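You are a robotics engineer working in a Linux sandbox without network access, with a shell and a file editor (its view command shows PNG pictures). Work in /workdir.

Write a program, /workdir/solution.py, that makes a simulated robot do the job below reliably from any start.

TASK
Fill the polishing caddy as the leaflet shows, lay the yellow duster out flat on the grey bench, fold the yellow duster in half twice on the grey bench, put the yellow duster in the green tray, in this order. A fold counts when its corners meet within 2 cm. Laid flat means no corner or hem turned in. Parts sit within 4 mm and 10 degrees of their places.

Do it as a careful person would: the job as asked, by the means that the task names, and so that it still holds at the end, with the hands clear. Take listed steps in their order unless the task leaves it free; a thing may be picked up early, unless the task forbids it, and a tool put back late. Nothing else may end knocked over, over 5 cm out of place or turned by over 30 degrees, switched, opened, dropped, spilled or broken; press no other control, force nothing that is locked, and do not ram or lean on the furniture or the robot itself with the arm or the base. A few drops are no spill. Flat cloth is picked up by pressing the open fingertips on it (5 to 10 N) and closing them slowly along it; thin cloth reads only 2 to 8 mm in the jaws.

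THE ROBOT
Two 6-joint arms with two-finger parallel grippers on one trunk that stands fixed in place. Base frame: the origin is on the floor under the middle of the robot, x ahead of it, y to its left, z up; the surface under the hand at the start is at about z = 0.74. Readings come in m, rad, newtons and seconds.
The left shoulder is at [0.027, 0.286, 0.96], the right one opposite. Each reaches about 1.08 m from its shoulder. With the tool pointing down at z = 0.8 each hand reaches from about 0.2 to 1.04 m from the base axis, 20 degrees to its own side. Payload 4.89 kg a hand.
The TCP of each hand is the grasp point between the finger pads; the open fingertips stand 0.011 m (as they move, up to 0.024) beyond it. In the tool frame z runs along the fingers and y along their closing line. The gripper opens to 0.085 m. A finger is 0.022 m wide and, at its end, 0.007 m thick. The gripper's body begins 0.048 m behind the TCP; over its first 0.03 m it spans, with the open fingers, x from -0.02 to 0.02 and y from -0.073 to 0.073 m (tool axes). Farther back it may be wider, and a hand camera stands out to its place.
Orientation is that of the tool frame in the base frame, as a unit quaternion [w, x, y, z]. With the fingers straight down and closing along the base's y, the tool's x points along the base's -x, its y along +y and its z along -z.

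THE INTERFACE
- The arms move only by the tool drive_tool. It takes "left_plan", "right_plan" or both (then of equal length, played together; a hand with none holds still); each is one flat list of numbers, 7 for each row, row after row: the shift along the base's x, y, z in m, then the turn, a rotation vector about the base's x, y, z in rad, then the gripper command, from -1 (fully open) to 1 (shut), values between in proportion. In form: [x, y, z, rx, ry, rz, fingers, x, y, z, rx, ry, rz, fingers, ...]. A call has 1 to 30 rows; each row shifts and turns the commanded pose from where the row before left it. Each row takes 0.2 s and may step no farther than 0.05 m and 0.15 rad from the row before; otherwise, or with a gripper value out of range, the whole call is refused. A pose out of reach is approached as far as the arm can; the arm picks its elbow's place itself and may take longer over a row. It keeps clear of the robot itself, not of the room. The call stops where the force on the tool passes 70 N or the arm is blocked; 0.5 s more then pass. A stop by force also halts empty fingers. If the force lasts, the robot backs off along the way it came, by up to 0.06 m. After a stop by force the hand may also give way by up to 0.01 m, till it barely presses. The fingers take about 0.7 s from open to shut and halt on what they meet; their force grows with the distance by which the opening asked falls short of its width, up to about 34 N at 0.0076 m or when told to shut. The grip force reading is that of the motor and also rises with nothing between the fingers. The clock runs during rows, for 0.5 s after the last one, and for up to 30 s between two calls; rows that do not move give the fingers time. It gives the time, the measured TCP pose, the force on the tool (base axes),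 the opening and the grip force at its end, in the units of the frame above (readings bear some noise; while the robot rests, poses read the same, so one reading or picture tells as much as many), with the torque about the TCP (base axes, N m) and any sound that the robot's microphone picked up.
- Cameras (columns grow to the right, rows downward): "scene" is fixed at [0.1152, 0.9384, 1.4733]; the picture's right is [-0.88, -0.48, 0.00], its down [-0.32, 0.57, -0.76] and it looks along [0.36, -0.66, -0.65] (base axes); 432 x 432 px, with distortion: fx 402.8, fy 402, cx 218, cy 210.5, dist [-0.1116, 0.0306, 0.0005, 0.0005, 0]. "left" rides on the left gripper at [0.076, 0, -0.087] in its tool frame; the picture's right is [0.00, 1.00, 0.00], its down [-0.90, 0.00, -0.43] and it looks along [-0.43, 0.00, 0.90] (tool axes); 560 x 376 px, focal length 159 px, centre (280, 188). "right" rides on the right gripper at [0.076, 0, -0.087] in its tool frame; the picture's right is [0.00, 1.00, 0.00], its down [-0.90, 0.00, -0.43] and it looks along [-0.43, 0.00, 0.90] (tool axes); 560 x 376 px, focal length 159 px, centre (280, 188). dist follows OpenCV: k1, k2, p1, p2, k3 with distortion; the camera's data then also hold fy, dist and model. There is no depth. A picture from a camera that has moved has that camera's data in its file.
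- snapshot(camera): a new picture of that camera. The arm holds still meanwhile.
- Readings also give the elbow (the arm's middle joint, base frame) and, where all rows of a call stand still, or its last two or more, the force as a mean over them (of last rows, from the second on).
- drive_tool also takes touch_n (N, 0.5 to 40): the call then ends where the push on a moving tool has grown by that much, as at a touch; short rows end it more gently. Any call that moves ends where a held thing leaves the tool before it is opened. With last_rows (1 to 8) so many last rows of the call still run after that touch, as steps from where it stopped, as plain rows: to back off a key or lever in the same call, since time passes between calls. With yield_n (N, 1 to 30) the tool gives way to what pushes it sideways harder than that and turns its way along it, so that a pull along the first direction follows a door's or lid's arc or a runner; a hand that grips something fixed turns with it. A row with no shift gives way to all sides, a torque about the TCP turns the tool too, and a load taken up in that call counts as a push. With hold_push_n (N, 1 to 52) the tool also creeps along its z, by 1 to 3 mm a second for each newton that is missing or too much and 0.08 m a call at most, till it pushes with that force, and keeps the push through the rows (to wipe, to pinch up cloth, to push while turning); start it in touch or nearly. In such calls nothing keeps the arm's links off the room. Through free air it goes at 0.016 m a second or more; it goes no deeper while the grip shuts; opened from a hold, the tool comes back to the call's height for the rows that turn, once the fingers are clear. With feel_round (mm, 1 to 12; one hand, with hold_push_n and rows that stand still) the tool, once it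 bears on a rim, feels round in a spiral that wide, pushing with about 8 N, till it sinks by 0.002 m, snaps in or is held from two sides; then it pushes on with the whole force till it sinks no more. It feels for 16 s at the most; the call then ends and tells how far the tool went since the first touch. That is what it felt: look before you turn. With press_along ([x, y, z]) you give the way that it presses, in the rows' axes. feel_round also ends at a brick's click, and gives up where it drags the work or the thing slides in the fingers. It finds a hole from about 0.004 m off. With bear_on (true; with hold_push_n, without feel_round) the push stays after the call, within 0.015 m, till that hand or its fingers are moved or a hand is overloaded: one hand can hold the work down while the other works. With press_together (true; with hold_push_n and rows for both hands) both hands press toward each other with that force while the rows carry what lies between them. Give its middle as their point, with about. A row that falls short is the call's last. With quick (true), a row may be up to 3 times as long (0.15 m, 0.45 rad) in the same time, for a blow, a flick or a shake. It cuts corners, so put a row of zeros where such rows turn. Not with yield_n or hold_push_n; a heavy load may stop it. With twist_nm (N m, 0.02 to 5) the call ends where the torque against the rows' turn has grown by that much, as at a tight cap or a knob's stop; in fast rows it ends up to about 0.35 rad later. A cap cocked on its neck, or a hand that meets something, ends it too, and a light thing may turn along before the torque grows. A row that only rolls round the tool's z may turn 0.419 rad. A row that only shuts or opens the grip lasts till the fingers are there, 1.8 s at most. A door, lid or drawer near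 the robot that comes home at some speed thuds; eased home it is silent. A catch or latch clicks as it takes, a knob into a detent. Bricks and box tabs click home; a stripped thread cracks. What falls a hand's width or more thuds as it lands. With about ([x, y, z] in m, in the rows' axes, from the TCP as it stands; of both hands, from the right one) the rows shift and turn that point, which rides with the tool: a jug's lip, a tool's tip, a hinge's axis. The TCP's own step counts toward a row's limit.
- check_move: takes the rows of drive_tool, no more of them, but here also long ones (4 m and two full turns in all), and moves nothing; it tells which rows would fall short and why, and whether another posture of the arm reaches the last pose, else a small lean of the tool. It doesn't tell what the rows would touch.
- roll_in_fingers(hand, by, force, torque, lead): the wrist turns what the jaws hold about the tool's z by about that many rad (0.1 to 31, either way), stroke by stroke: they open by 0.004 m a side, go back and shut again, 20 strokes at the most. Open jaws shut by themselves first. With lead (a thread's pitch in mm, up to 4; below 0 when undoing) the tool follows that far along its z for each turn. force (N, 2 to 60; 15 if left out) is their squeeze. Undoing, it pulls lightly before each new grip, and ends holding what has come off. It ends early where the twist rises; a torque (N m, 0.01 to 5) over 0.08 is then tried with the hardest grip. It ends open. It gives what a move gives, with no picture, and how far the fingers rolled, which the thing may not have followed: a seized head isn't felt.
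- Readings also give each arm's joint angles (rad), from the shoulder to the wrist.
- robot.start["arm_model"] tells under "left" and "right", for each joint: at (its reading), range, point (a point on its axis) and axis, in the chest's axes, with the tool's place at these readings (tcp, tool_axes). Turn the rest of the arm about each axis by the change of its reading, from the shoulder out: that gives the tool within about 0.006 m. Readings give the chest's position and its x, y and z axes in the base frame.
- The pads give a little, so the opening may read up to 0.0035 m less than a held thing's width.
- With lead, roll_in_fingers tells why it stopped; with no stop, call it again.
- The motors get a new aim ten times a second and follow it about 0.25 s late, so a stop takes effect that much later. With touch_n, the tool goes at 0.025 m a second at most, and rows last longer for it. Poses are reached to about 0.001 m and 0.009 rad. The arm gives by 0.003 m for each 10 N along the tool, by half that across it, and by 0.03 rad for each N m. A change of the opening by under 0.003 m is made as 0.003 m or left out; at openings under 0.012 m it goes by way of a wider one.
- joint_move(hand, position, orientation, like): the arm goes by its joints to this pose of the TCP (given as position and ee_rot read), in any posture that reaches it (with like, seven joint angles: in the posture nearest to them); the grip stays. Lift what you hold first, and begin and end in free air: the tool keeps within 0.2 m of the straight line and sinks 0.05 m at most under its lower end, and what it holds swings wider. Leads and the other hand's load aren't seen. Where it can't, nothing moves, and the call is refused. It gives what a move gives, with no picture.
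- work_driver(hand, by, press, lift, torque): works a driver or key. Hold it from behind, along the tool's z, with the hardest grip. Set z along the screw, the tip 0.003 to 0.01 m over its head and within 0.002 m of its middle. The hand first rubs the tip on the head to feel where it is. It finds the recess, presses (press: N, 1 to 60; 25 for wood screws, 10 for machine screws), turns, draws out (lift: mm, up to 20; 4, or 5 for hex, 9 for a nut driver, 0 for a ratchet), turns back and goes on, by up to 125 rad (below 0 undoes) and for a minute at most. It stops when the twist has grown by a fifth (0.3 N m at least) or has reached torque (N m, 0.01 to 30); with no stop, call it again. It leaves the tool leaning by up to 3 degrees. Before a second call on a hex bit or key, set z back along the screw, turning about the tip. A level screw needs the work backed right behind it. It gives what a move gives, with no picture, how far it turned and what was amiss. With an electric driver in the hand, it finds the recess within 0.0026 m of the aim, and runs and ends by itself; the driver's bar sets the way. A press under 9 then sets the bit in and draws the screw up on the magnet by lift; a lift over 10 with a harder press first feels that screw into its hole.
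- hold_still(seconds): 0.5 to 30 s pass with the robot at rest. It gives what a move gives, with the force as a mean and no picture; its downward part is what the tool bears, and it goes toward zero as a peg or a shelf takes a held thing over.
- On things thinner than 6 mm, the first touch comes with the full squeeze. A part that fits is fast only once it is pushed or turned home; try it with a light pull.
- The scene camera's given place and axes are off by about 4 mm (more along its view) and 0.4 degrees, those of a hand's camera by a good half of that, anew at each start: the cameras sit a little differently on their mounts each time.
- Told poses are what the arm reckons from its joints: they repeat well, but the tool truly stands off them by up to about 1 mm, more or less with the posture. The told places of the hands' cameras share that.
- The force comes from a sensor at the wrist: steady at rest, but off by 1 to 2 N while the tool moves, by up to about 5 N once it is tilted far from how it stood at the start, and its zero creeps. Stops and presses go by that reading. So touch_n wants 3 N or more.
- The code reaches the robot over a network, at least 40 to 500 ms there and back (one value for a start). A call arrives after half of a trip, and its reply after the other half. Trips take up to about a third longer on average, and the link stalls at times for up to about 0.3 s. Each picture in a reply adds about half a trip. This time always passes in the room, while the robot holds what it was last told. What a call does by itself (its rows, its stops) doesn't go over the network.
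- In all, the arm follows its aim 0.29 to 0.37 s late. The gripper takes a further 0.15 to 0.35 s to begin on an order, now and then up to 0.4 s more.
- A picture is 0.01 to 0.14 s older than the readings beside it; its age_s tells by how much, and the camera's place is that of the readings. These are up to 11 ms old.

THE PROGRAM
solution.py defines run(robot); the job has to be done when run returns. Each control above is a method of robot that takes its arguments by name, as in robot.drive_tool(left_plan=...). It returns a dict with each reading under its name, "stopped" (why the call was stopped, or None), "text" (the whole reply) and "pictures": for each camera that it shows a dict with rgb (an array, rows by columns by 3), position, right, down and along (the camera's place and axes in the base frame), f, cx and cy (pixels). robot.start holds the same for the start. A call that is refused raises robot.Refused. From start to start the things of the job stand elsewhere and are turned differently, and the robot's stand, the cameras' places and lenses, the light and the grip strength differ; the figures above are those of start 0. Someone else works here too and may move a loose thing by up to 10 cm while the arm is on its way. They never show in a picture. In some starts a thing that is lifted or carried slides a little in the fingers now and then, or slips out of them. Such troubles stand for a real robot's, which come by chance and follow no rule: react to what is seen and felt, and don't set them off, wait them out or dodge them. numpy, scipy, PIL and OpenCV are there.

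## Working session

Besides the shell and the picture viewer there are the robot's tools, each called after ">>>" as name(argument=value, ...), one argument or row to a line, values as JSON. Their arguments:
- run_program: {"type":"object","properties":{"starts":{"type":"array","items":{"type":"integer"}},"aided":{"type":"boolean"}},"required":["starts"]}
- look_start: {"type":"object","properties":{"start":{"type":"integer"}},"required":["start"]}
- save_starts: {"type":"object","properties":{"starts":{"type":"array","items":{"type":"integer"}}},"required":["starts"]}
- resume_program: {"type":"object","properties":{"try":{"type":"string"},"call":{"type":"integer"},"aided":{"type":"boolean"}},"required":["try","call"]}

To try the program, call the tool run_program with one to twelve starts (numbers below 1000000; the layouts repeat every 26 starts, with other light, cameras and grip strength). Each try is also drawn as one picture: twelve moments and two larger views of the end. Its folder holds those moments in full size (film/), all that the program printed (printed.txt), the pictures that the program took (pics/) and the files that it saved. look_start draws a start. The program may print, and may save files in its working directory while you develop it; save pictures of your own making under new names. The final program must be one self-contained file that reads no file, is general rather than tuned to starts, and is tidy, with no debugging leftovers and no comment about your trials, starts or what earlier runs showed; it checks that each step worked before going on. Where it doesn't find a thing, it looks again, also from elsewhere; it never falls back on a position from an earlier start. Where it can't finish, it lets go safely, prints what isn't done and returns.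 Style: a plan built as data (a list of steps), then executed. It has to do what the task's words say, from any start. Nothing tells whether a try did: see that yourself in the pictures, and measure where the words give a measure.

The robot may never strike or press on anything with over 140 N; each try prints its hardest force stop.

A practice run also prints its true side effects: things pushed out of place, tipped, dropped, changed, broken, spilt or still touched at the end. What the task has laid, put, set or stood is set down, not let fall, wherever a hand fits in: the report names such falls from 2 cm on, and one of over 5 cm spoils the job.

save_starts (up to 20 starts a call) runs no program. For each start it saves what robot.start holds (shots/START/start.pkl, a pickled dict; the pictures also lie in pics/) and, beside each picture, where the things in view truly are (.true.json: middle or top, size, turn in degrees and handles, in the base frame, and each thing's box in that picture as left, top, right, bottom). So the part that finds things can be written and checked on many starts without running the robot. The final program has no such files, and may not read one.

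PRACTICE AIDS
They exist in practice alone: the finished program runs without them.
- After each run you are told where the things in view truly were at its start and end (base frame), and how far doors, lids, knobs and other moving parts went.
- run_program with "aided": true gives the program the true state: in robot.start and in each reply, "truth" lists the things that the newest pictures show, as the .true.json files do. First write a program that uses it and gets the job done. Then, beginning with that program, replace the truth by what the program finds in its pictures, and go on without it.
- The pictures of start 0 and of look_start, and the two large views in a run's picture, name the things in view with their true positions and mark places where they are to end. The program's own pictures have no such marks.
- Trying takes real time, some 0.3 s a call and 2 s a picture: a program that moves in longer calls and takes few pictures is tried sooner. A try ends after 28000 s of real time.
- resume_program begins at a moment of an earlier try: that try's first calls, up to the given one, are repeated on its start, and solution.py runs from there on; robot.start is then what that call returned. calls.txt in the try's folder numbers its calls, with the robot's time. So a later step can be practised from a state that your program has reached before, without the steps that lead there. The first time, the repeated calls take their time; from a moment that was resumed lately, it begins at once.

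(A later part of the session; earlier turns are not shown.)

```bash
cd /workdir; wc -l src/*.py; cat src/p0_core.py
```

```text
  322 src/p0_core.py
  251 src/p1_sight.py
  300 src/p2_caddy.py
  444 src/p3_duster.py
   60 src/p4_plan.py
 1377 total
"""Fills the polishing caddy, then lays the duster flat, folds it twice and puts it in the tray."""
import collections
import copy
import functools
import itertools
import math

import cv2
import numpy as np
from scipy import ndimage, optimize
from scipy.spatial.transform import Rotation

DOWN = np.array([[-1.0, 0, 0], [0, 1, 0], [0, 0, -1]])
UP = np.array([0.0, 0, 1])
FULL_GAP = 0.085
HANDS = ("left", "right")
CAMERA = np.array([0.076, 0, -0.087])
SHOULDERS = {"left": np.array([0.06, 0.42]), "right": np.array([0.06, -0.42])}
CLEAR_ROWS = 203

BENCH_Z = 0.74
BOARD_Z = 0.749
CADDY_Z = 0.773
POCKET_Z = 0.755
BOARD_SIZE = (0.33, 0.28)
CADDY_SIZE = (0.128, 0.232)

# Each paint is one or more boxes of log(red / green), log(green / blue) and log(brightness), the bench being zero.
PAINTS = {
    "bench": [(-0.03, 0.04, -0.02, 0.05, -0.35, 0.2)],
    "board": [(0.1, 0.25, 0.13, 0.36, -0.15, 0.7)],
    "caddy": [(0.27, 0.65, 0.12, 0.6, -1.6, 0.55)],
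    "floor": [(0.05, 0.25, 0.25, 0.7, -1.0, 0.0)],
    "duster": [(0.08, 0.3, 0.5, 2.0, -0.9, 0.9)],
    "duster in shade": [(0.1, 0.42, 0.6, 2.0, -2.2, 0.9)],
    "green": [(-0.7, -0.1, 0.03, 0.45, -1.4, 0.5)],
    "steel": [(-0.02, 0.04, -0.06, 0.0, -0.8, 0.35), (0.0, 0.18, -0.03, 0.25, -0.9, -0.35)],
    "paper": [(0.04, 0.12, 0.14, 0.35, 0.1, 0.7), (0.1, 0.24, 0.22, 0.45, -0.6, 0.1)],
    "cream": [(-0.02, 0.08, 0.0, 0.16, 0.5, 1.2), (0.05, 0.2, 0.1, 0.35, -0.3, 0.5)],
    "red": [(0.65, 2.0, -0.05, 0.3, -0.7, 0.9), (0.3, 0.7, -0.05, 0.08, 0.3, 0.9)],
    "metal": [(-0.03, 0.2, -0.03, 0.25, -1.2, 0.0), (-0.03, 0.06, -0.03, 0.06, 0.0, 1.2)],
    "handle": [(0.3, 0.42, 0.45, 0.65, -0.4, 0.6)],
    "brass": [(0.3, 0.5, 0.8, 2.0, -0.7, 0.5)],
    "bristle": [(0.15, 0.24, 0.11, 0.22, -0.4, 0.05), (0.12, 0.3, 0.12, 0.32, -1.0, -0.4)],
    "orange": [(0.38, 0.75, 0.55, 1.8, -0.4, 0.9)],
    "black": [(-0.05, 0.25, -0.05, 0.2, -2.5, -0.4), (-0.03, 0.1, -0.05, 0.06, -0.4, 0.1)],
    "blue": [(-0.8, -0.1, -0.7, -0.17, -1.3, 0.7)],
    "white": [(-0.06, 0.06, -0.1, 0.1, 0.4, 1.2), (0.0, 0.22, 0.0, 0.36, -0.5, 0.4)],
}


class Trouble(Exception):
    """A step cannot be finished."""


def unit(v):
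    v = np.asarray(v, float)
    return v / max(np.linalg.norm(v), 1e-12)


def turn(axis, angle):
    return Rotation.from_rotvec(unit(axis) * angle).as_matrix()


def at(xy, z):
    return np.array([xy[0], xy[1], z], float)


def heading(angle):
    return np.stack([np.cos(angle), np.sin(angle)], -1)


def bearing(v):
    return math.atan2(v[1], v[0])


def wrap(angle, period=2 * math.pi):
    return (angle + period / 2) % period - period / 2


def upright_to(axis):
    """The shortest turn that takes the vertical to this axis."""
    return turn(np.cross(UP, axis) + [1e-9, 0, 0], math.acos(np.clip(axis[2], -1, 1)))


def tool(yaw=0.0, pitch=0.0):
    """Fingers down, turned by yaw; a positive pitch swings the fingertips away from the camera's side."""
    return turn(UP, yaw) @ turn([0, 1, 0], -pitch) @ DOWN


def yaw_of(axes):
    return wrap(bearing(axes[:, 1]) - math.pi / 2)


def tip_reach(gap):
    """How far the fingertips stand beyond the TCP at this opening."""
    sine = min(gap, FULL_GAP) / 2 / 0.0573 - 0.093
    return 0.011 + 0.0573 * (math.sqrt(1 - sine * sine) - 0.761)


def between(axes, goal, shares):
    """The turns that take the hand these shares of the way to new axes, never swinging round by the back."""
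    swing = yaw_of(goal) - yaw_of(axes)
    tilt = Rotation.from_matrix(turn(UP, -swing) @ goal @ axes.T).as_rotvec()
    return Rotation.from_rotvec(np.outer(shares, UP * swing)) * Rotation.from_rotvec(np.outer(shares, tilt))


def hand_boxes(gap):
    """The hand as boxes in its own axes: the two far corners of each."""
    spans = [(-0.011, 0.011, gap / 2 + 0.013, -0.025, tip_reach(gap)), (-0.015, 0.015, gap / 2 + 0.033, -0.06, -0.024),
             (-0.02, 0.02, 0.072, -0.095, -0.06), (-0.057, 0.04, 0.04, -0.25, -0.08), (0.04, 0.1, 0.025, -0.13, -0.082)]
    return np.array([[(back, -side, high), (front, side, low)] for back, front, side, high, low in spans])


def clearance(place, axes, boxes, points):
    """How near boxes that ride with the hand come to any of the points; negative where they would strike one."""
    local = ((points - place) @ axes)[:, None]
    beyond = np.maximum(boxes[:, 0] - local, local - boxes[:, 1])
    return (np.linalg.norm(beyond.clip(0), axis=-1) + beyond.max(-1).clip(None, 0)).min()


def lowest(place, axes, boxes):
    return place[2] + (boxes * axes[2]).min(1).sum(1).min()


class Grid:
    """A map of a part of the bench: rows run along x, columns along y."""

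    def __init__(self, low, high, cell):
        self.low, self.cell = np.array(low, float), cell
        self.shape = tuple(int(round(n)) + 1 for n in (np.array(high) - self.low) / cell)
        self.xy = self.low + np.moveaxis(np.indices(self.shape), 0, -1) * cell

    def points(self, z):
        return np.dstack([self.xy, np.full(self.shape, z)])

    def place(self, row_column):
        return self.low + np.asarray(row_column) * self.cell

    def index(self, xy):
        return (np.asarray(xy)[..., :2] - self.low) / self.cell


class Box:
    """A level rectangle."""

    def __init__(self, centre, yaw, size):
        self.centre, self.yaw, self.size = np.array(centre[:2], float), yaw, np.array(size, float)
        self.axes = np.array([heading(yaw), heading(yaw + math.pi / 2)])

    def place(self, local):
        return self.centre + np.asarray(local) @ self.axes

    def local(self, points):
        return (np.asarray(points)[..., :2] - self.centre) @ self.axes.T

    def outside(self, points):
        """How far the points lie beyond the edge; negative within."""
        return (np.abs(self.local(points)) - self.size / 2).max(-1)

    def corners(self):
        return self.place(np.array([[1, 1], [-1, 1], [-1, -1], [1, -1]]) * self.size / 2)


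class View:
    """One picture of a hand's camera."""

    def __init__(self, data):
        self.rgb = np.asarray(data["rgb"])
        self.place = np.array(data["position"], float)
        self.axes = np.array([data["right"], data["down"], data["along"]], float)
        self.focal = float(data["f"])
        self.centre = np.array([data["cx"], data["cy"]], float) - 0.5
        self.pixels = np.dstack(np.indices(self.rgb.shape[:2])[::-1])
        self.colour = self.rgb.astype(np.float32) / self.grey().astype(np.float32)
        red, green, blue = np.moveaxis(np.log(self.colour + 0.03), 2, 0)
        self.tone = np.dstack([red - green, green - blue, np.maximum(np.maximum(red, green), blue)])
        self.matches, self.behind = {}, None

    def remounted(self, mount):
        """The same picture with the camera shifted and turned in its own axes."""
        view = copy.copy(self)
        view.place = self.place + mount[:3] @ self.axes
        view.axes = Rotation.from_rotvec(mount[3:]).as_matrix() @ self.axes
        return view

    def grey(self):
        """The colour of the bench in this picture."""
        x = self.on_plane(self.pixels[:CLEAR_ROWS:3, ::3], BENCH_Z)[..., 0]
        seen = self.rgb[:CLEAR_ROWS:3, ::3].astype(float)
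        on_bench = (x > 0.45) & (x < 0.9)
        seen = seen[on_bench] if on_bench.sum() > 300 else seen.reshape(-1, 3)
        grey = np.array([140.0, 138, 132])
        for reach in (0.25, 0.15, 0.08):
            ratio = seen / grey
            near = (np.ptp(ratio, axis=1) < reach * ratio.max(1)) & (ratio.max(1) > 0.4) & (seen.max(1) < 235)
            if near.sum() > 10:
                grey = np.median(seen[near], axis=0)
        return grey

    def match(self, paint):
        """How well each pixel fits a paint, from 0 to 1."""
        if paint not in self.matches:
            fits = []
            for box in np.array(PAINTS[paint], np.float32):
                miss = np.maximum(box[::2] - self.tone, self.tone - box[1::2]).clip(0) / np.float32([0.04, 0.04, 0.12])
                fits.append(np.exp(-0.5 * (miss ** 2).sum(-1)))
            self.matches[paint] = np.max(fits, axis=0)
        return self.matches[paint]

    def project(self, points):
        q = (np.asarray(points, float) - self.place) @ self.axes.T
        return q[..., :2] / np.maximum(q[..., 2:], 1e-4) * self.focal + self.centre

    def rays(self, pixels):
        n = (np.asarray(pixels, float) - self.centre) / self.focal
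        return np.concatenate([n, np.ones_like(n[..., :1])], -1) @ self.axes

    def on_plane(self, pixels, z):
        d = self.rays(pixels)
        return self.place + d * ((z - self.place[2]) / np.minimum(d[..., 2:], -1e-6))

    def sample(self, image, points):
        """The image at a two-dimensional array of points; zero where they are out of sight."""
        px = self.project(points).astype(np.float32)
        return cv2.remap(image, px[..., 0], px[..., 1], cv2.INTER_LINEAR)


class Arms:
    """Moves the hands along paths of poses and keeps the newest readings."""

    def __init__(self, robot):
        self.robot = robot
        self.state = robot.start
        self.asked = {h: 0.0 if self.gap(h) < 0.012 else self.gap(h) for h in HANDS}
        self.mount = {h: np.zeros(6) for h in HANDS}

    def place(self, hand):
        return np.array(self.state[hand + "_position"], float)

    def axes(self, hand):
        w, x, y, z = self.state[hand + "_ee_rot"]
        return Rotation.from_quat([x, y, z, w]).as_matrix()

    def gap(self, hand):
        return self.state[hand + "_finger_gap"]

    def force(self, hand):
        return np.array(self.state[hand + "_wrist_force"], float)

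    def look(self, camera):
        return View(self.robot.snapshot(camera=camera)["pictures"][camera]).remounted(self.mount[camera])

    def rows(self, paths, step=0.048, spin=0.14):
        """Rows that take each hand through its waypoints (place, axes, opening; None keeps it), in step."""
        now = {h: (self.place(h), self.axes(h), self.asked[h]) for h in paths}
        rows = {h: [] for h in paths}
        for waypoints in zip(*paths.values()):
            then = {h: [old if new is None else new for old, new in zip(now[h], (*waypoint, None, None))]
                    for h, waypoint in zip(paths, waypoints)}
            shifts = {h: np.subtract(then[h][0], now[h][0]) for h in paths}
            n = max(1, *(math.ceil(max(np.linalg.norm(shifts[h]) / step,
                                       between(now[h][1], then[h][1], [0.01]).magnitude()[0] * 100 / spin)) for h in paths))
            for h in paths:
                turned = between(now[h][1], then[h][1], np.linspace(0, 1, n + 1))
                grip = float(np.clip(1 - 2 * then[h][2] / FULL_GAP, -1, 1))
                rows[h] += [[*(shifts[h] / n).tolist(), *r, grip] for r in (turned[1:] * turned[:-1].inv()).as_rotvec().tolist()]
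            now = then
        return rows

    def reaches(self, paths):
        rows = self.rows(paths, step=0.25, spin=0.6)
        try:
            reply = self.robot.check_move(**{h + "_plan": sum(r, []) for h, r in rows.items()})
        except self.robot.Refused:
            return False
        return "short" not in reply["text"]

    def follow(self, paths, step=0.048, spin=0.14, **options):
        """Drives the paths; False where the robot stopped on the way."""
        rows = self.rows(paths, step, spin)
        for first in range(0, len(next(iter(rows.values()))), 30):
            part = {h: r[first:first + 30] for h, r in rows.items()}
            try:
                self.state = self.robot.drive_tool(**{h + "_plan": sum(r, []) for h, r in part.items()}, **options)
            except self.robot.Refused as refusal:
                raise Trouble(f"a move was refused: {refusal}") from refusal
            for h, r in part.items():
                self.asked[h] = (1 - r[-1][6]) * FULL_GAP / 2
            if self.state["stopped"]:
                return False
        return True

    def go(self, hand, *waypoints, **options):
        return self.follow({hand: waypoints}, **options)

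    def travel(self, paths, **options):
        """Drives the paths through free air, and has to arrive."""
        if not self.follow(paths, **options):
            raise Trouble(self.state["stopped"])
        for h, path in paths.items():
            places = [waypoint[0] for waypoint in path if waypoint[0] is not None]
            if places and np.linalg.norm(self.place(h) - places[-1]) > 0.012:
                raise Trouble(f"the {h} hand fell short of its aim")

    def move(self, hand, *waypoints, **options):
        self.travel({hand: waypoints}, **options)

    def open(self, *hands, gap):
        for _ in range(3):
            if self.follow({h: [(None, None, gap), (None,)] for h in hands}):
                return

    def rise(self, hand, z):
        if self.place(hand)[2] < z - 0.005:
            self.go(hand, (at(self.place(hand), z),))

    def look_down_on(self, hand, xy, z, yaw=0.0, gap=None):
        """A picture with the camera straight over a spot, and the TCP at this height."""
        axes = tool(yaw)
        self.move(hand, (at(xy[:2] - (axes @ CAMERA)[:2], z), axes, gap))
        return self.look(hand)
```

```bash
cd /workdir; cat src/p1_sight.py
```

```text
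def find_box(grid, weight, size, yaws):
    """The rectangle of this size that covers most weight, and the mean weight under it."""
    best = None
    span = np.array(size) / grid.cell
    middle = (np.array(grid.shape[::-1]) - 1) / 2
    for yaw in yaws:
        spin = cv2.getRotationMatrix2D(tuple(middle), -math.degrees(yaw), 1.0)
        turned = cv2.warpAffine(weight.astype(np.float32), spin, grid.shape[::-1])
        mean = cv2.blur(turned, tuple(int(n) | 1 for n in span[::-1]), borderType=cv2.BORDER_CONSTANT)
        _, most, _, spot = cv2.minMaxLoc(cv2.GaussianBlur(mean, (0, 0), 1.0))
        if best is None or most > best[1]:
            best = Box(grid.place((cv2.invertAffineTransform(spin) @ [*spot, 1])[::-1]), yaw, size), most
    return best


def find_circle(view, guess, rims, reach, hollow=False):
    """The centre of level circles (radius, z) on one axis near a guess, and the share of their edge that was seen."""
    ring = heading(np.arange(48) * math.pi / 24)
    shade = np.sqrt(view.colour)

    def slopes(centres, radii, z):
        xy = centres[:, None, None] + ring[:, None] * radii[:, None]
        points = np.concatenate([xy, np.full_like(xy[..., :1], z)], -1).reshape(len(centres), -1, 3)
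        seen = view.sample(shade, points).reshape(len(centres), len(ring), len(radii), 3)
        rise = seen[:, :, 4:] - seen[:, :, :-4]
        return rise.sum(-1).clip(0) if hollow else np.linalg.norm(rise, axis=-1)

    pixel = (view.place[2] - rims[0][1]) / view.focal
    centres = Grid(guess[:2] - reach, guess[:2] + reach, pixel / 2).xy.reshape(-1, 2)
    votes = sum(np.sqrt(slopes(centres, r + np.arange(-2, 3) * pixel / 2.5, z)).sum((1, 2)) for r, z in rims)
    centre = centres[np.argmax(votes)]
    steps = np.arange(-9, 10) * pixel / 3
    for _ in range(3):
        misses = []
        for r, z in rims:
            slope = slopes(centre[None], r + steps, z)[0]
            peak = np.maximum(slope - 0.7 * slope.max(1, keepdims=True), 1e-9)
            misses.append(peak @ steps[2:-2] / peak.sum(1))
        fit = optimize.least_squares(
            lambda p: (np.array(misses) - ring @ p[:2] - p[2:, None]).ravel() / pixel, np.zeros(2 + len(rims)),
            loss="cauchy", f_scale=0.25, x_scale=pixel)
        centre = centre + fit.x[:2]
    return centre, np.mean(np.abs(fit.fun) < 0.4)


class Part:
    """A round part: painted bands (top, radius, paint) from the foot up, in mm, and how it is gripped and seen."""

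    def __init__(self, name, bands, foot, pocket, grip, rims):
        self.name = name
        self.height = bands[-1][0] / 1000
        self.radius = max(r for _, r, _ in bands) / 1000
        self.pocket = np.array(pocket[:2]) / 1000
        self.bore = pocket[2] / 1000
        self.grip = grip / 1000
        self.rims = np.array(rims) / 1000
        self.paints = sorted({foot, *(paint for _, _, paint in bands)})
        self.marks = [k for k, paint in enumerate(self.paints) if paint not in ("metal", "white", "black")]
        self.coarse, self.fine = (self.surface(bands, foot, spacing) for spacing in (9, 3.5))

    def surface(self, bands, foot, spacing):
        """Patches of the surface about the part's middle: places, outward areas and paints."""
        strips = [((0, 0), (bands[0][1], 0), foot)]
        for (low, _, _), (high, r, paint), (_, above, _) in zip([(0, 0, "")] + bands, bands, bands[1:] + [(0, 0, "")]):
            strips.append(((r, low), (r, high), paint))
            if above < r:
                strips.append(((r, high), (above, high), paint))
        places, areas, paints = [], [], []
        for start, end, paint in strips:
            along = np.subtract(end, start)
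            rings = math.ceil(np.linalg.norm(along) / spacing)
            for r, z in start + np.outer((np.arange(rings) + 0.5) / rings, along):
                count = max(4, round(2 * math.pi * r / spacing))
                for out in heading((np.arange(count) + z) * 2 * math.pi / count):
                    places.append(at(out * r, z) / 1000 - UP * self.height / 2)
                    areas.append(at(out * along[1], -along[0]) * 2e-6 * math.pi * r / count / rings)
                    paints.append(self.paints.index(paint))
        return np.array(places), np.array(areas), np.array(paints)

    def support(self, view, signs, centres, axis, patches):
        """For each centre: the signs of the part's paints summed over its outline, and that outline's area in pixels."""
        places, areas, paints = patches
        spin = upright_to(axis)
        q = ((centres - view.place) @ view.axes.T)[:, None] + places @ spin.T @ view.axes.T
        depth = np.maximum(q[..., 2], 0.02)
        size = np.maximum(-(q * (areas @ spin.T @ view.axes.T)).sum(-1), 0) * view.focal ** 2 / depth ** 3
        px = (q[..., :2] / depth[..., None] * view.focal + view.centre).astype(np.float32)
        rows = view.rgb.shape[0]
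        seen = cv2.remap(signs, px[..., 0], px[..., 1].clip(0, rows - 1) + np.float32(paints * rows), cv2.INTER_LINEAR)
        return (seen * size).sum(1), size.sum(1)


class Pose:
    """Where a part is: its middle and the direction of its top."""

    def __init__(self, part, centre, axis=UP, fit=1.0):
        self.part, self.centre, self.axis, self.fit = part, np.array(centre, float), unit(axis), fit

    def standing(self):
        return self.axis[2] > 0.8

    def along(self, height):
        return self.centre + self.axis * (height - self.part.height / 2)

    def points(self):
        return self.centre + self.part.coarse[0] @ upright_to(self.axis).T


TIN = Part("wax tin", [(36, 26, "green")], "metal", (-25, 80, 26.9), 21, [(26, 35)])
WOOL = Part("steel wool", [(15, 21, "steel"), (36.5, 21, "paper"), (48, 21, "steel")], "steel",
            (-25, 13, 21.9), 25, [(21, 47)])
CREAM = Part("cream pot", [(3, 16, "metal"), (30, 16, "cream"), (33.5, 16, "metal"), (41, 16, "cream")], "metal",
             (-25, -89, 16.8), 23, [(16, 40)])
RED = Part("red pot", [(3, 16, "metal"), (30, 16, "red"), (33.5, 16, "metal"), (41, 16, "red")], "metal",
           (-25, -42, 16.8), 23, [(16, 40)])
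BRUSH = Part("brush", [(66, 9, "handle"), (84, 8.5, "brass"), (104, 9.5, "bristle")], "handle",
             (37, -68, 9.8), 45, [(9.5, 103)])
OIL = Part("oil bottle", [(20, 14, "orange"), (51, 14, "white"), (62, 14, "orange"), (74, 7.5, "black"),
                          (92, 2.5, "black")], "orange", (37, -12, 14.8), 40, [(14, 60), (7.5, 72)])
POLISH = Part("polish bottle", [(19.5, 19, "blue"), (62.5, 19, "white"), (76, 19, "blue"), (82, 11, "blue"),
                                (97, 11, "white")], "blue", (37, 55, 19.8), 50, [(19, 71), (11, 96)])
PLAINEST_FIRST = (POLISH, OIL, TIN, RED, CREAM, WOOL, BRUSH)


def find_pocket(view, caddy, part, reach):
    return find_circle(view, caddy.place(part.pocket), [(part.bore, CADDY_Z)], reach, hollow=True)


def find_mount(views, caddy):
    """How a camera truly sits (shift and turn in its own axes), from views of the empty pockets; and the caddy's pose."""
    sights = []
    for view, part in itertools.product(views, PLAINEST_FIRST):
        column, row = view.project(at(caddy.place(part.pocket), CADDY_Z))
        if 30 < row < CLEAR_ROWS - 20 and 100 < column < 460:
            centre, share = find_pocket(view, caddy, part, 0.012)
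            if share > 0.5:
                sights.append((view, view.project(at(centre, CADDY_Z)), part.pocket))

    def misses(p):
        box = Box(p[6:8], p[8], CADDY_SIZE)
        gaps = [view.remounted(p[:6]).on_plane(pixel, CADDY_Z)[:2] - box.place(pocket) for view, pixel, pocket in sights]
        return np.r_[np.ravel(gaps) / 0.0003, p[:3] / 0.006, p[3:6] / 0.012]

    fit = optimize.least_squares(misses, np.r_[np.zeros(6), caddy.centre, caddy.yaw], loss="soft_l1", x_scale=0.003)
    return fit.x[:6], Box(fit.x[6:8], fit.x[8], CADDY_SIZE), np.sum(np.abs(fit.fun[:-6]) < 3) // 2


class Layout:
    """The board, the caddy and the parts, as last seen."""

    def __init__(self):
        self.board = self.caddy = None
        self.poses = {}

    def find_board(self, view):
        grid = Grid(view.place[:2] - 0.45, view.place[:2] + 0.45, 0.002)
        wood = np.maximum(view.match("board"), view.match("caddy")) - view.match("bench") - view.match("floor") / 2
        wood[CLEAR_ROWS + 20:] = 0
        box, fit = find_box(grid, view.sample(wood, grid.points(BOARD_Z)), BOARD_SIZE, np.radians(np.arange(-20, 21)))
        if fit > 0.5:
            self.board = box
        return fit > 0.5

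    def find_caddy(self, view):
        grid = Grid(self.board.centre - 0.32, self.board.centre + 0.32, 0.0015)
        brown = view.sample(view.match("caddy") * 1.3 - 0.3 - view.match("board") / 2, grid.points(CADDY_Z))
        last = self.caddy.yaw if self.caddy else self.board.yaw
        rough, _ = find_box(grid, brown, CADDY_SIZE, last + np.radians(np.arange(-60, 61, 6)))
        box, fit = find_box(grid, brown, CADDY_SIZE, rough.yaw + np.radians(np.arange(-4, 4.1, 0.5)))
        if fit > 0.2:
            self.caddy = box
        return fit > 0.2

    def ground(self, points):
        """The height of what a part would stand on."""
        return np.select([self.caddy.outside(points) < 0, self.board.outside(points) < 0.01], [CADDY_Z, BOARD_Z], BENCH_Z)

    def background(self, view):
        """How well each pixel fits what lies behind the parts there."""
        if view.behind is None:
            caddy = np.minimum(*(self.caddy.outside(view.on_plane(view.pixels, z)) for z in (CADDY_Z, BOARD_Z)))
            board = self.board.outside(view.on_plane(view.pixels, BOARD_Z))
            fits = [np.maximum(view.match("duster"), 0.25), view.match("floor") * (board > 0.025),
                    np.maximum(view.match("caddy"), view.match("bristle")) * (caddy < 0.004)]
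            for paint, where, spread in (("board", board < 0.004, (0.05, 0.07, 0.2)),
                                         ("bench", board > -0.004, (0.035, 0.03, 0.17))):
                share = ((view.match(paint) > 0.6) & where).astype(np.float32)[..., None]
                sums = cv2.blur(np.dstack([view.tone * share, share]), (41, 41))
                miss = (cv2.blur(view.tone, (2, 2)) - sums[..., :3] / (sums[..., 3:] + 1e-4)) / spread
                fits.append(where * (sums[..., 3] > 0.02) / (1 + 0.3 * (miss ** 2).sum(-1) ** 2))
            view.behind = np.max(fits, axis=0)
        return view.behind

    def signs(self, view, part, others):
        """For each paint of the part, stacked: up to 1 where a pixel shows it, down to -1 where it shows background."""
        clear = np.zeros(view.rgb.shape[:2], np.uint8)
        clear[1:CLEAR_ROWS] = 1
        for pose in others:
            cv2.fillConvexPoly(clear, cv2.convexHull(view.project(pose.points()).clip(-999, 999).astype(np.int32)), 0)
        behind = self.background(view)
        return np.vstack([(view.match(p) * (1 - 0.15 * behind) - behind) * clear for p in part.paints]).astype(np.float32)

    def search(self, part, views, region, standing=1.1):
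        """The pose of a part that best fits the views, standing or lying, within a region of the bench."""
        others = [pose for other, pose in self.poses.items() if other is not part]
        signs = [self.signs(view, part, others) for view in views]
        xy = Grid(*region, 0.005).xy.reshape(-1, 2)
        lying = np.c_[heading(np.arange(12) * math.pi / 6), np.zeros(12)]
        starts = []
        for axes, height, count in (([UP], part.height / 2, 3000), (lying, part.radius, 700)):
            centres = np.c_[xy, self.ground(xy) + height]
            hints = []
            for view, sign in zip(views, signs):
                shown = sign.reshape(-1, *view.rgb.shape[:2]).clip(0)[part.marks].max(0)
                blur = 0.6 * max(part.radius, part.height / 3) * view.focal / (view.place[2] - BENCH_Z)
                hints.append(view.sample(cv2.GaussianBlur(shown, (0, 0), blur), centres[None])[0])
            centres = centres[np.argsort(-np.sqrt(hints).sum(0))[:count]]
            sums = np.array([sum(part.support(v, s, centres, axis, part.coarse)[0] for v, s in zip(views, signs))
                             for axis in axes])
            way, spot = np.unravel_index(np.argmax(sums), sums.shape)
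            starts.append(Pose(part, centres[spot], axes[way]))
        starts.append(Pose(part, starts[1].centre, -starts[1].axis))

        def merit(entry):
            """A part that has toppled off the board mostly points away from it."""
            score, pose = entry
            away = unit(pose.centre[:2] - self.board.centre) @ pose.axis[:2]
            return score * (standing if pose.standing() else 1 + 0.04 * away * (self.board.outside(pose.centre) > 0))

        return max((self.settle(pose, views, signs) for pose in starts), key=merit)[1]

    @staticmethod
    def settle(pose, views, signs, slack=(0.02, 0.02, 0.008, 0.4, 0.4)):
        """Shifts and tilts a pose until it fits best; gives its score and the new pose."""
        part, spin = pose.part, upright_to(pose.axis)

        def moved(p):
            p = p * (0.004, 0.004, 0.004, 0.1, 0.1)
            return pose.centre + p[:3], unit(spin @ [p[3], p[4], 1]), (p ** 2 / np.square(slack)).sum()

        def tally(p):
            centre, axis, _ = moved(p)
            return np.sum([part.support(v, s, centre[None], axis, part.fine) for v, s in zip(views, signs)], axis=0)[:, 0]

        area = tally(np.zeros(5))[1]
        best = optimize.minimize(lambda p: 0.05 * moved(p)[2] - tally(p)[0] / area, np.zeros(5), method="Nelder-Mead",
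                                 options=dict(initial_simplex=np.vstack([np.zeros(5), np.eye(5)]), xatol=0.03, fatol=1e-3))
        score, seen = tally(best.x)
        return -best.fun * area, Pose(part, *moved(best.x)[:2], score / seen)
```

```bash
cd /workdir; cat src/p2_caddy.py
```

```text
HOVER_Z = 0.9
PARKED = {"left": (0.5, 0.5, 1.05), "right": (0.45, -0.42, 1.05)}


class CaddyWork:
    """Finds the parts, stands up those that have toppled, and puts each into its pocket."""

    def __init__(self, arms):
        self.arms, self.layout = arms, Layout()
        self.seated, self.doubted = set(), set()
        self.overview = None

    def find_caddy(self):
        """Finds the board and the caddy, and learns from the empty pockets how the hands' cameras sit."""
        arms, layout = self.arms, self.layout
        for spot in ((0.58, -0.13), (0.58, 0.1), (0.58, -0.35), (0.68, -0.13)):
            arms.move("left", (PARKED["left"], DOWN, FULL_GAP))
            view = arms.look_down_on("right", np.array(spot), 1.1, gap=FULL_GAP)
            if layout.find_board(view) and layout.find_caddy(view) and self.calibrate("right") and self.calibrate("left"):
                return
        raise Trouble("the caddy was not found")

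    def calibrate(self, hand):
        arms, layout = self.arms, self.layout
        reach = layout.caddy.centre - SHOULDERS[hand]
        spot = SHOULDERS[hand] + unit(reach) * min(np.linalg.norm(reach), 0.81)
        arms.mount[hand] = np.zeros(6)
        views = [arms.look_down_on(hand, spot, z, yaw)
                 for yaw, z in ((-1.57, 0.98), (-1.57, HOVER_Z), (0, HOVER_Z), (1.57, HOVER_Z), (1.57, 0.98))]
        arms.move(hand, (PARKED[hand] if hand == "left" else at(spot - (0.2, 0.3), 1.05), DOWN))
        mount, caddy, sights = find_mount(views, layout.caddy)
        if sights >= 12:
            arms.mount[hand] = mount
            layout.caddy = caddy if hand == "right" else layout.caddy
        return sights >= 12

    def survey(self, wide=False):
        """Looks over the board from three sides and finds every part."""
        layout = self.layout
        self.arms.rise("right", HOVER_Z)
        side, back, far = (0.22, -0.06, 0.3) if wide else (0.13, -0.12, 0.2)
        views = [self.arms.look_down_on("right", layout.board.centre + offset, z, gap=FULL_GAP)
                 for offset, z in (((-0.04, 0), 1.07), ((back, side), 1.0), ((back, -side), 1.0))]
        self.overview = views[0]
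        layout.find_board(views[0])
        layout.find_caddy(views[0])
        layout.poses = {part: self.home(part) for part in self.seated}
        for part in PLAINEST_FIRST:
            if part not in self.seated:
                pose = layout.search(part, views, layout.board.centre + [(-0.23, -0.4), (far, 0.36)])
                if pose.fit > 0.1:
                    layout.poses[part] = pose

    def examine(self, pose):
        """The pose of a part from close by: from above, and from both ends if it lies."""
        way = 0.5 * math.pi if pose.standing() else bearing(pose.axis)
        spots = [pose.centre[:2] + heading(way) * step for step in (-0.14, 0, 0.14)]
        views = [self.arms.look_down_on("right", spot, HOVER_Z, wrap(way + math.pi / 2, math.pi), FULL_GAP)
                 for spot in spots if np.linalg.norm(spot - SHOULDERS["right"]) < 0.83]
        seen = self.layout.search(pose.part, views, pose.centre[:2] + [(-0.03,), (0.03,)], 1.0) if views else pose
        if seen.fit < 0.05:
            raise Trouble("it is no longer where it was seen")
        return seen

    def home(self, part):
        return Pose(part, at(self.layout.caddy.place(part.pocket), POCKET_Z + part.height / 2))

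    def obstacles(self, part):
        caddy = self.layout.caddy
        top = caddy.place(Grid(-caddy.size / 2, caddy.size / 2, 0.008).xy.reshape(-1, 2))
        others = [pose.points() for other, pose in self.layout.poses.items() if other is not part]
        return np.vstack([np.c_[top, np.full(len(top), CADDY_Z)], *others])

    def fill(self, part):
        """Works on a part until it is seen in its pocket."""
        wide = False
        for _ in range(12):
            self.survey(wide)
            wide = part not in self.layout.poses and not wide
            if part not in self.layout.poses:
                continue
            try:
                if self.advance(self.layout.poses[part]):
                    self.seated.add(part)
                    return
            except Trouble as trouble:
                print(f"{part.name}: {trouble}; trying again")
                self.doubted.add(part)
                self.let_go(part)
        raise Trouble(f"the {part.name} is not in its pocket")

    def check(self):
        """Looks at every pocket once more, and fills again those whose part is no longer seated."""
        self.survey()
        for part in [part for part in PLAINEST_FIRST if not self.is_seated(part)]:
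            self.seated.discard(part)
            self.fill(part)

    def advance(self, pose):
        """Takes the next step that a part needs; True once it is seated."""
        part, layout = pose.part, self.layout
        if np.linalg.norm(pose.centre[:2] - self.home(part).centre[:2]) < 0.012 and self.is_seated(part):
            return True
        if part in self.doubted or pose.axis[2] < 0.96:
            pose = self.examine(pose)
        astride = 0.004 < layout.board.outside(pose.along(part.height)) < part.radius + 0.008
        if astride or pose.axis[2] < 0.96:
            self.shift(pose)
            return False
        gap = 2 * part.radius + 0.016
        yaw, room = self.roomiest_yaw(pose, gap)
        near = [p for other, p in layout.poses.items() if other not in (part, BRUSH, *self.seated)]
        if room < 0.002 and near:
            self.shift(min(near, key=lambda p: np.linalg.norm(p.along(p.part.height) - pose.centre - 0.06 * UP)))
            return False
        pocket = self.sight_pocket(part, HOVER_Z)
        self.insert(self.take(pose, yaw, gap), pocket)
        return self.is_seated(part)

    def roomiest_yaw(self, pose, gap):
        """The turn of the hand that leaves most room round a standing part, and that room."""
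        place = pose.centre + UP * (pose.part.grip - pose.part.height / 2 + tip_reach(2 * pose.part.radius))
        points = self.obstacles(pose.part)
        points = np.vstack([points[points[:, 2] > place[2] - 0.02], UP * 9])
        yaws = np.arange(-1.8, 2.4, 0.13)
        room = np.array([clearance(place, tool(yaw), hand_boxes(gap), points) for yaw in yaws])
        best = np.argmax(room.clip(None, 0.016) - 0.001 * np.abs(yaws - 1.57))
        return yaws[best], room[best]

    def carrying_height(self, pose, place, axes, goal, turned):
        """The lowest height of the TCP at which the hand can carry a part straight across."""
        load = (pose.points() - place) @ axes
        boxes = np.concatenate([hand_boxes(2 * pose.part.radius), [[load.min(0), load.max(0)]]])
        points = self.obstacles(pose.part)
        shares = np.linspace(0, 1, 25)
        steps = list(zip(place + np.outer(shares, goal - place), between(axes, turned, shares).as_matrix() @ axes))
        for z in np.arange(max(place[2], goal[2]) + 0.025, 0.96, 0.012):
            if all(clearance(at(p, z), a, boxes, points) > 0.012 and lowest(at(p, z), a, boxes) > BOARD_Z + 0.018
                   for p, a in steps):
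                return z
        return 0.96

    def grip(self, hand, part, place, gap):
        """Lowers the open hand round a part and shuts it."""
        arms = self.arms
        arms.move(hand, (at(place, arms.place(hand)[2]), None, gap), (place + 0.035 * UP,))
        if not arms.go(hand, (place,), touch_n=5):
            raise Trouble("the fingers met something")
        arms.go(hand, (None, None, 0.0), (None,))
        if abs(arms.gap(hand) - 2 * part.radius) > 0.005:
            arms.go(hand, (None, None, gap), (None,))
            raise Trouble("the fingers did not close on it")

    def take(self, pose, yaw, gap):
        """Grips a standing part by its top; gives its exact pose."""
        part = pose.part
        view = self.arms.look_down_on("right", pose.centre, HOVER_Z, yaw, gap)
        ground = float(self.layout.ground(pose.centre))
        if ground == CADDY_Z and pose.along(0)[2] < (CADDY_Z + POCKET_Z) / 2:
            ground = POCKET_Z
        centre, share = find_circle(view, pose.centre, part.rims + (0, ground), 0.007)
        if share < 0.45:
            raise Trouble("its outline is not clear")
        self.grip("right", part, at(centre, ground + part.grip + tip_reach(2 * part.radius)), gap)
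        return Pose(part, at(centre, ground + part.height / 2))

    def sight_pocket(self, part, z):
        for reach in (0.006, 0.012, 0.012):
            view = self.arms.look_down_on("right", self.layout.caddy.place(part.pocket), z, math.pi / 2)
            centre, share = find_pocket(view, self.layout.caddy, part, reach)
            if share > 0.7:
                return centre
            self.layout.find_caddy(self.arms.look_down_on("right", self.layout.board.centre, 1.07))
        raise Trouble("its pocket is not to be seen")

    def insert(self, pose, pocket):
        """Carries the part just gripped to its pocket, and lets go only when it has sunk in."""
        arms, part = self.arms, pose.part
        place, axes = arms.place("right"), arms.axes("right")
        foot = (pose.along(0) - place) @ axes * (1, 0, 1)
        gap = 2 * part.radius + 0.01
        turned = tool(self.roomiest_yaw(self.home(part), gap)[0])
        z = self.carrying_height(pose, place, axes, at(pocket, POCKET_Z + foot[2]), turned)

        def over(height):
            return (at(pocket, height) - arms.axes("right") @ foot,)

        def sunk():
            return CADDY_Z - (arms.place("right") + arms.axes("right") @ foot)[2] > 0.01

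        arms.move("right", (at(place, z),))
        for _ in range(2):
            arms.move("right", (at(pocket, z), turned), (at(pocket, min(z, CADDY_Z + 0.018 + foot[2])),))
            for height in (CADDY_Z + 0.005, POCKET_Z - 0.006):
                arms.go("right", over(height), touch_n=4)
            if not sunk() and arms.gap("right") > 0.01:
                arms.go("right", (None,), (None,), (None,), hold_push_n=8, feel_round=4)
            if sunk() or arms.gap("right") < 0.01:
                arms.go("right", (None, None, gap), (None,))
                arms.rise("right", HOVER_Z)
                return
            z = 0.875 + foot[2]
            arms.rise("right", z)
            pocket = self.sight_pocket(part, z)
        raise Trouble("it did not sink into its pocket")

    def is_seated(self, part):
        home = self.home(part)
        view = self.arms.look_down_on("right", home.centre, HOVER_Z, yaw_of(self.arms.axes("right")))
        centre, share = find_circle(view, home.centre, part.rims + (0, POCKET_Z), 0.008)
        signs = np.vstack([view.match(paint) for paint in part.paints])
        shown, area = part.support(view, signs, at(centre, home.centre[2])[None], UP, part.fine)
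        return share > 0.45 and shown[0] > 0.4 * area[0] and np.linalg.norm(centre - home.centre[:2]) < 0.006

    def free_spots(self, part, near, radius):
        """Level, empty spots on the board and beside it, the nearest first."""
        layout, view = self.layout, self.overview
        grid = Grid(layout.board.centre - (0.2, 0.36), layout.board.centre + (0.14, 0.28), 0.005)
        plain = view.sample(np.maximum(view.match("bench"), view.match("board")), grid.points(BOARD_Z))
        room = ndimage.distance_transform_edt(np.pad(cv2.blur(plain, (3, 3)) > 0.3, 1))[1:-1, 1:-1] * grid.cell
        spots = grid.xy[::4, ::4][room[::4, ::4] > radius + 0.018]
        apart = np.linalg.norm(spots[:, None] - self.obstacles(part)[::3, :2], axis=-1).min(1) > radius + 0.035
        edge = layout.board.outside(spots)
        spots = spots[apart & ((edge < -radius - 0.005) | (edge > radius + 0.025))]
        cost = (np.linalg.norm(spots - near[:2], axis=1) + 0.1 * (layout.board.outside(spots) > 0)
                + 2 * (layout.board.centre[0] - 0.1 - spots[:, 0]).clip(0))
        return spots[np.argsort(cost)]

    def holds(self, pose):
        """Ways to hold a part for moving it: (hand, its axes, the turns it may then make), the best first."""
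        if pose.standing():
            yield "right", tool(self.roomiest_yaw(pose, 2 * pose.part.radius + 0.026)[0]), [np.eye(3)]
            return
        way = bearing(pose.axis)
        hands = HANDS if pose.axis[1] > 0.3 and pose.centre[1] > -0.05 else ("right",)
        for hand, (yaw, pitch) in itertools.product(hands, ((way, -0.85), (way, -0.65), (wrap(way + math.pi), 0.65))):
            if abs(yaw) < 2.6:
                aims = sorted((0, 0.8, -0.8, 1.57, -1.57, 2.4, -2.4), key=lambda aim: abs(aim - yaw))
                yield hand, tool(yaw, pitch), [turn(UP, aim - yaw) @ upright_to(pose.axis).T for aim in aims]
        yield "right", tool(wrap(way, math.pi)), [turn(UP, wrap(-math.pi / 2 - way))]

    def shift(self, pose):
        """Sets a part down on a free spot: upright if the hand has room for that, else better placed for it."""
        part, arms, ground = pose.part, self.arms, self.layout.ground
        gap = min(2 * part.radius + 0.026, FULL_GAP)
        shut, opened = hand_boxes(2 * part.radius), hand_boxes(gap)
        points = self.obstacles(part)
        held = pose.along(part.height * 0.55)
        for hand, axes, turns in self.holds(pose):
            place = held - axes[:, 2] * (tip_reach(2 * part.radius) - 0.008)
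            raised = max(0, ground(held) + 0.002 - lowest(place, axes, shut))
            place = place + raised * UP
            approach = [(at(place, 0.95), axes), (place,)]
            if raised > 0.008 or clearance(place, axes, opened, points) < 0.002 or not arms.reaches({hand: approach}):
                continue
            radius = part.radius if (turns[0] @ pose.axis)[2] > 0.8 else max(part.radius, part.height / 2)
            for spot, spin in itertools.product(self.free_spots(part, held, radius)[:30], turns):
                turned, below = spin @ axes, ((pose.points() - pose.centre) @ spin[2]).min()
                goal = at(spot, ground(spot) - below) + spin @ (place - pose.centre)
                if (abs(yaw_of(turned)) < 2.6 and clearance(goal, turned, opened, points) > 0.012
                        and lowest(goal, turned, opened) > ground(spot) + 0.002):
                    z = self.carrying_height(pose, place, axes, goal, turned)
                    across = [(at(place, z),), (at(goal, z), turned), (goal + 0.02 * UP,)]
                    if arms.reaches({hand: approach + across + [(goal,)]}):
                        if hand == "left":
                            arms.move("right", (PARKED["right"], DOWN))
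                        arms.move(hand, (*approach[0], gap))
                        self.grip(hand, part, place, gap)
                        arms.move(hand, *across)
                        self.set_down(hand, goal[2], gap)
                        return
        raise Trouble("there is no room to move it")

    def set_down(self, hand, z, gap):
        arms = self.arms
        arms.go(hand, (at(arms.place(hand), z - 0.015),), touch_n=3)
        arms.go(hand, (None, None, gap), (None,))
        self.withdraw(hand)

    def withdraw(self, hand):
        self.arms.rise(hand, 0.95)
        self.arms.go(hand, (PARKED[hand] if hand == "left" else None, tool(yaw_of(self.arms.axes(hand))), FULL_GAP))

    def raise_hands(self):
        for hand in HANDS:
            self.withdraw(hand)

    def let_go(self, part):
        """Puts down whatever a hand still holds, and raises both hands."""
        arms = self.arms
        for hand in HANDS:
            if arms.asked[hand] == 0 and arms.gap(hand) > 0.01:
                arms.rise(hand, 0.95)
                spots = self.free_spots(part, arms.place(hand), 0.03)
                spot = spots[0] if len(spots) else self.layout.board.centre - (0, 0.22)
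                arms.go(hand, (at(spot, 0.95),), (at(spot, 0.86),))
                self.set_down(hand, 0.77, min(2 * part.radius + 0.02, FULL_GAP))
            self.withdraw(hand)
```

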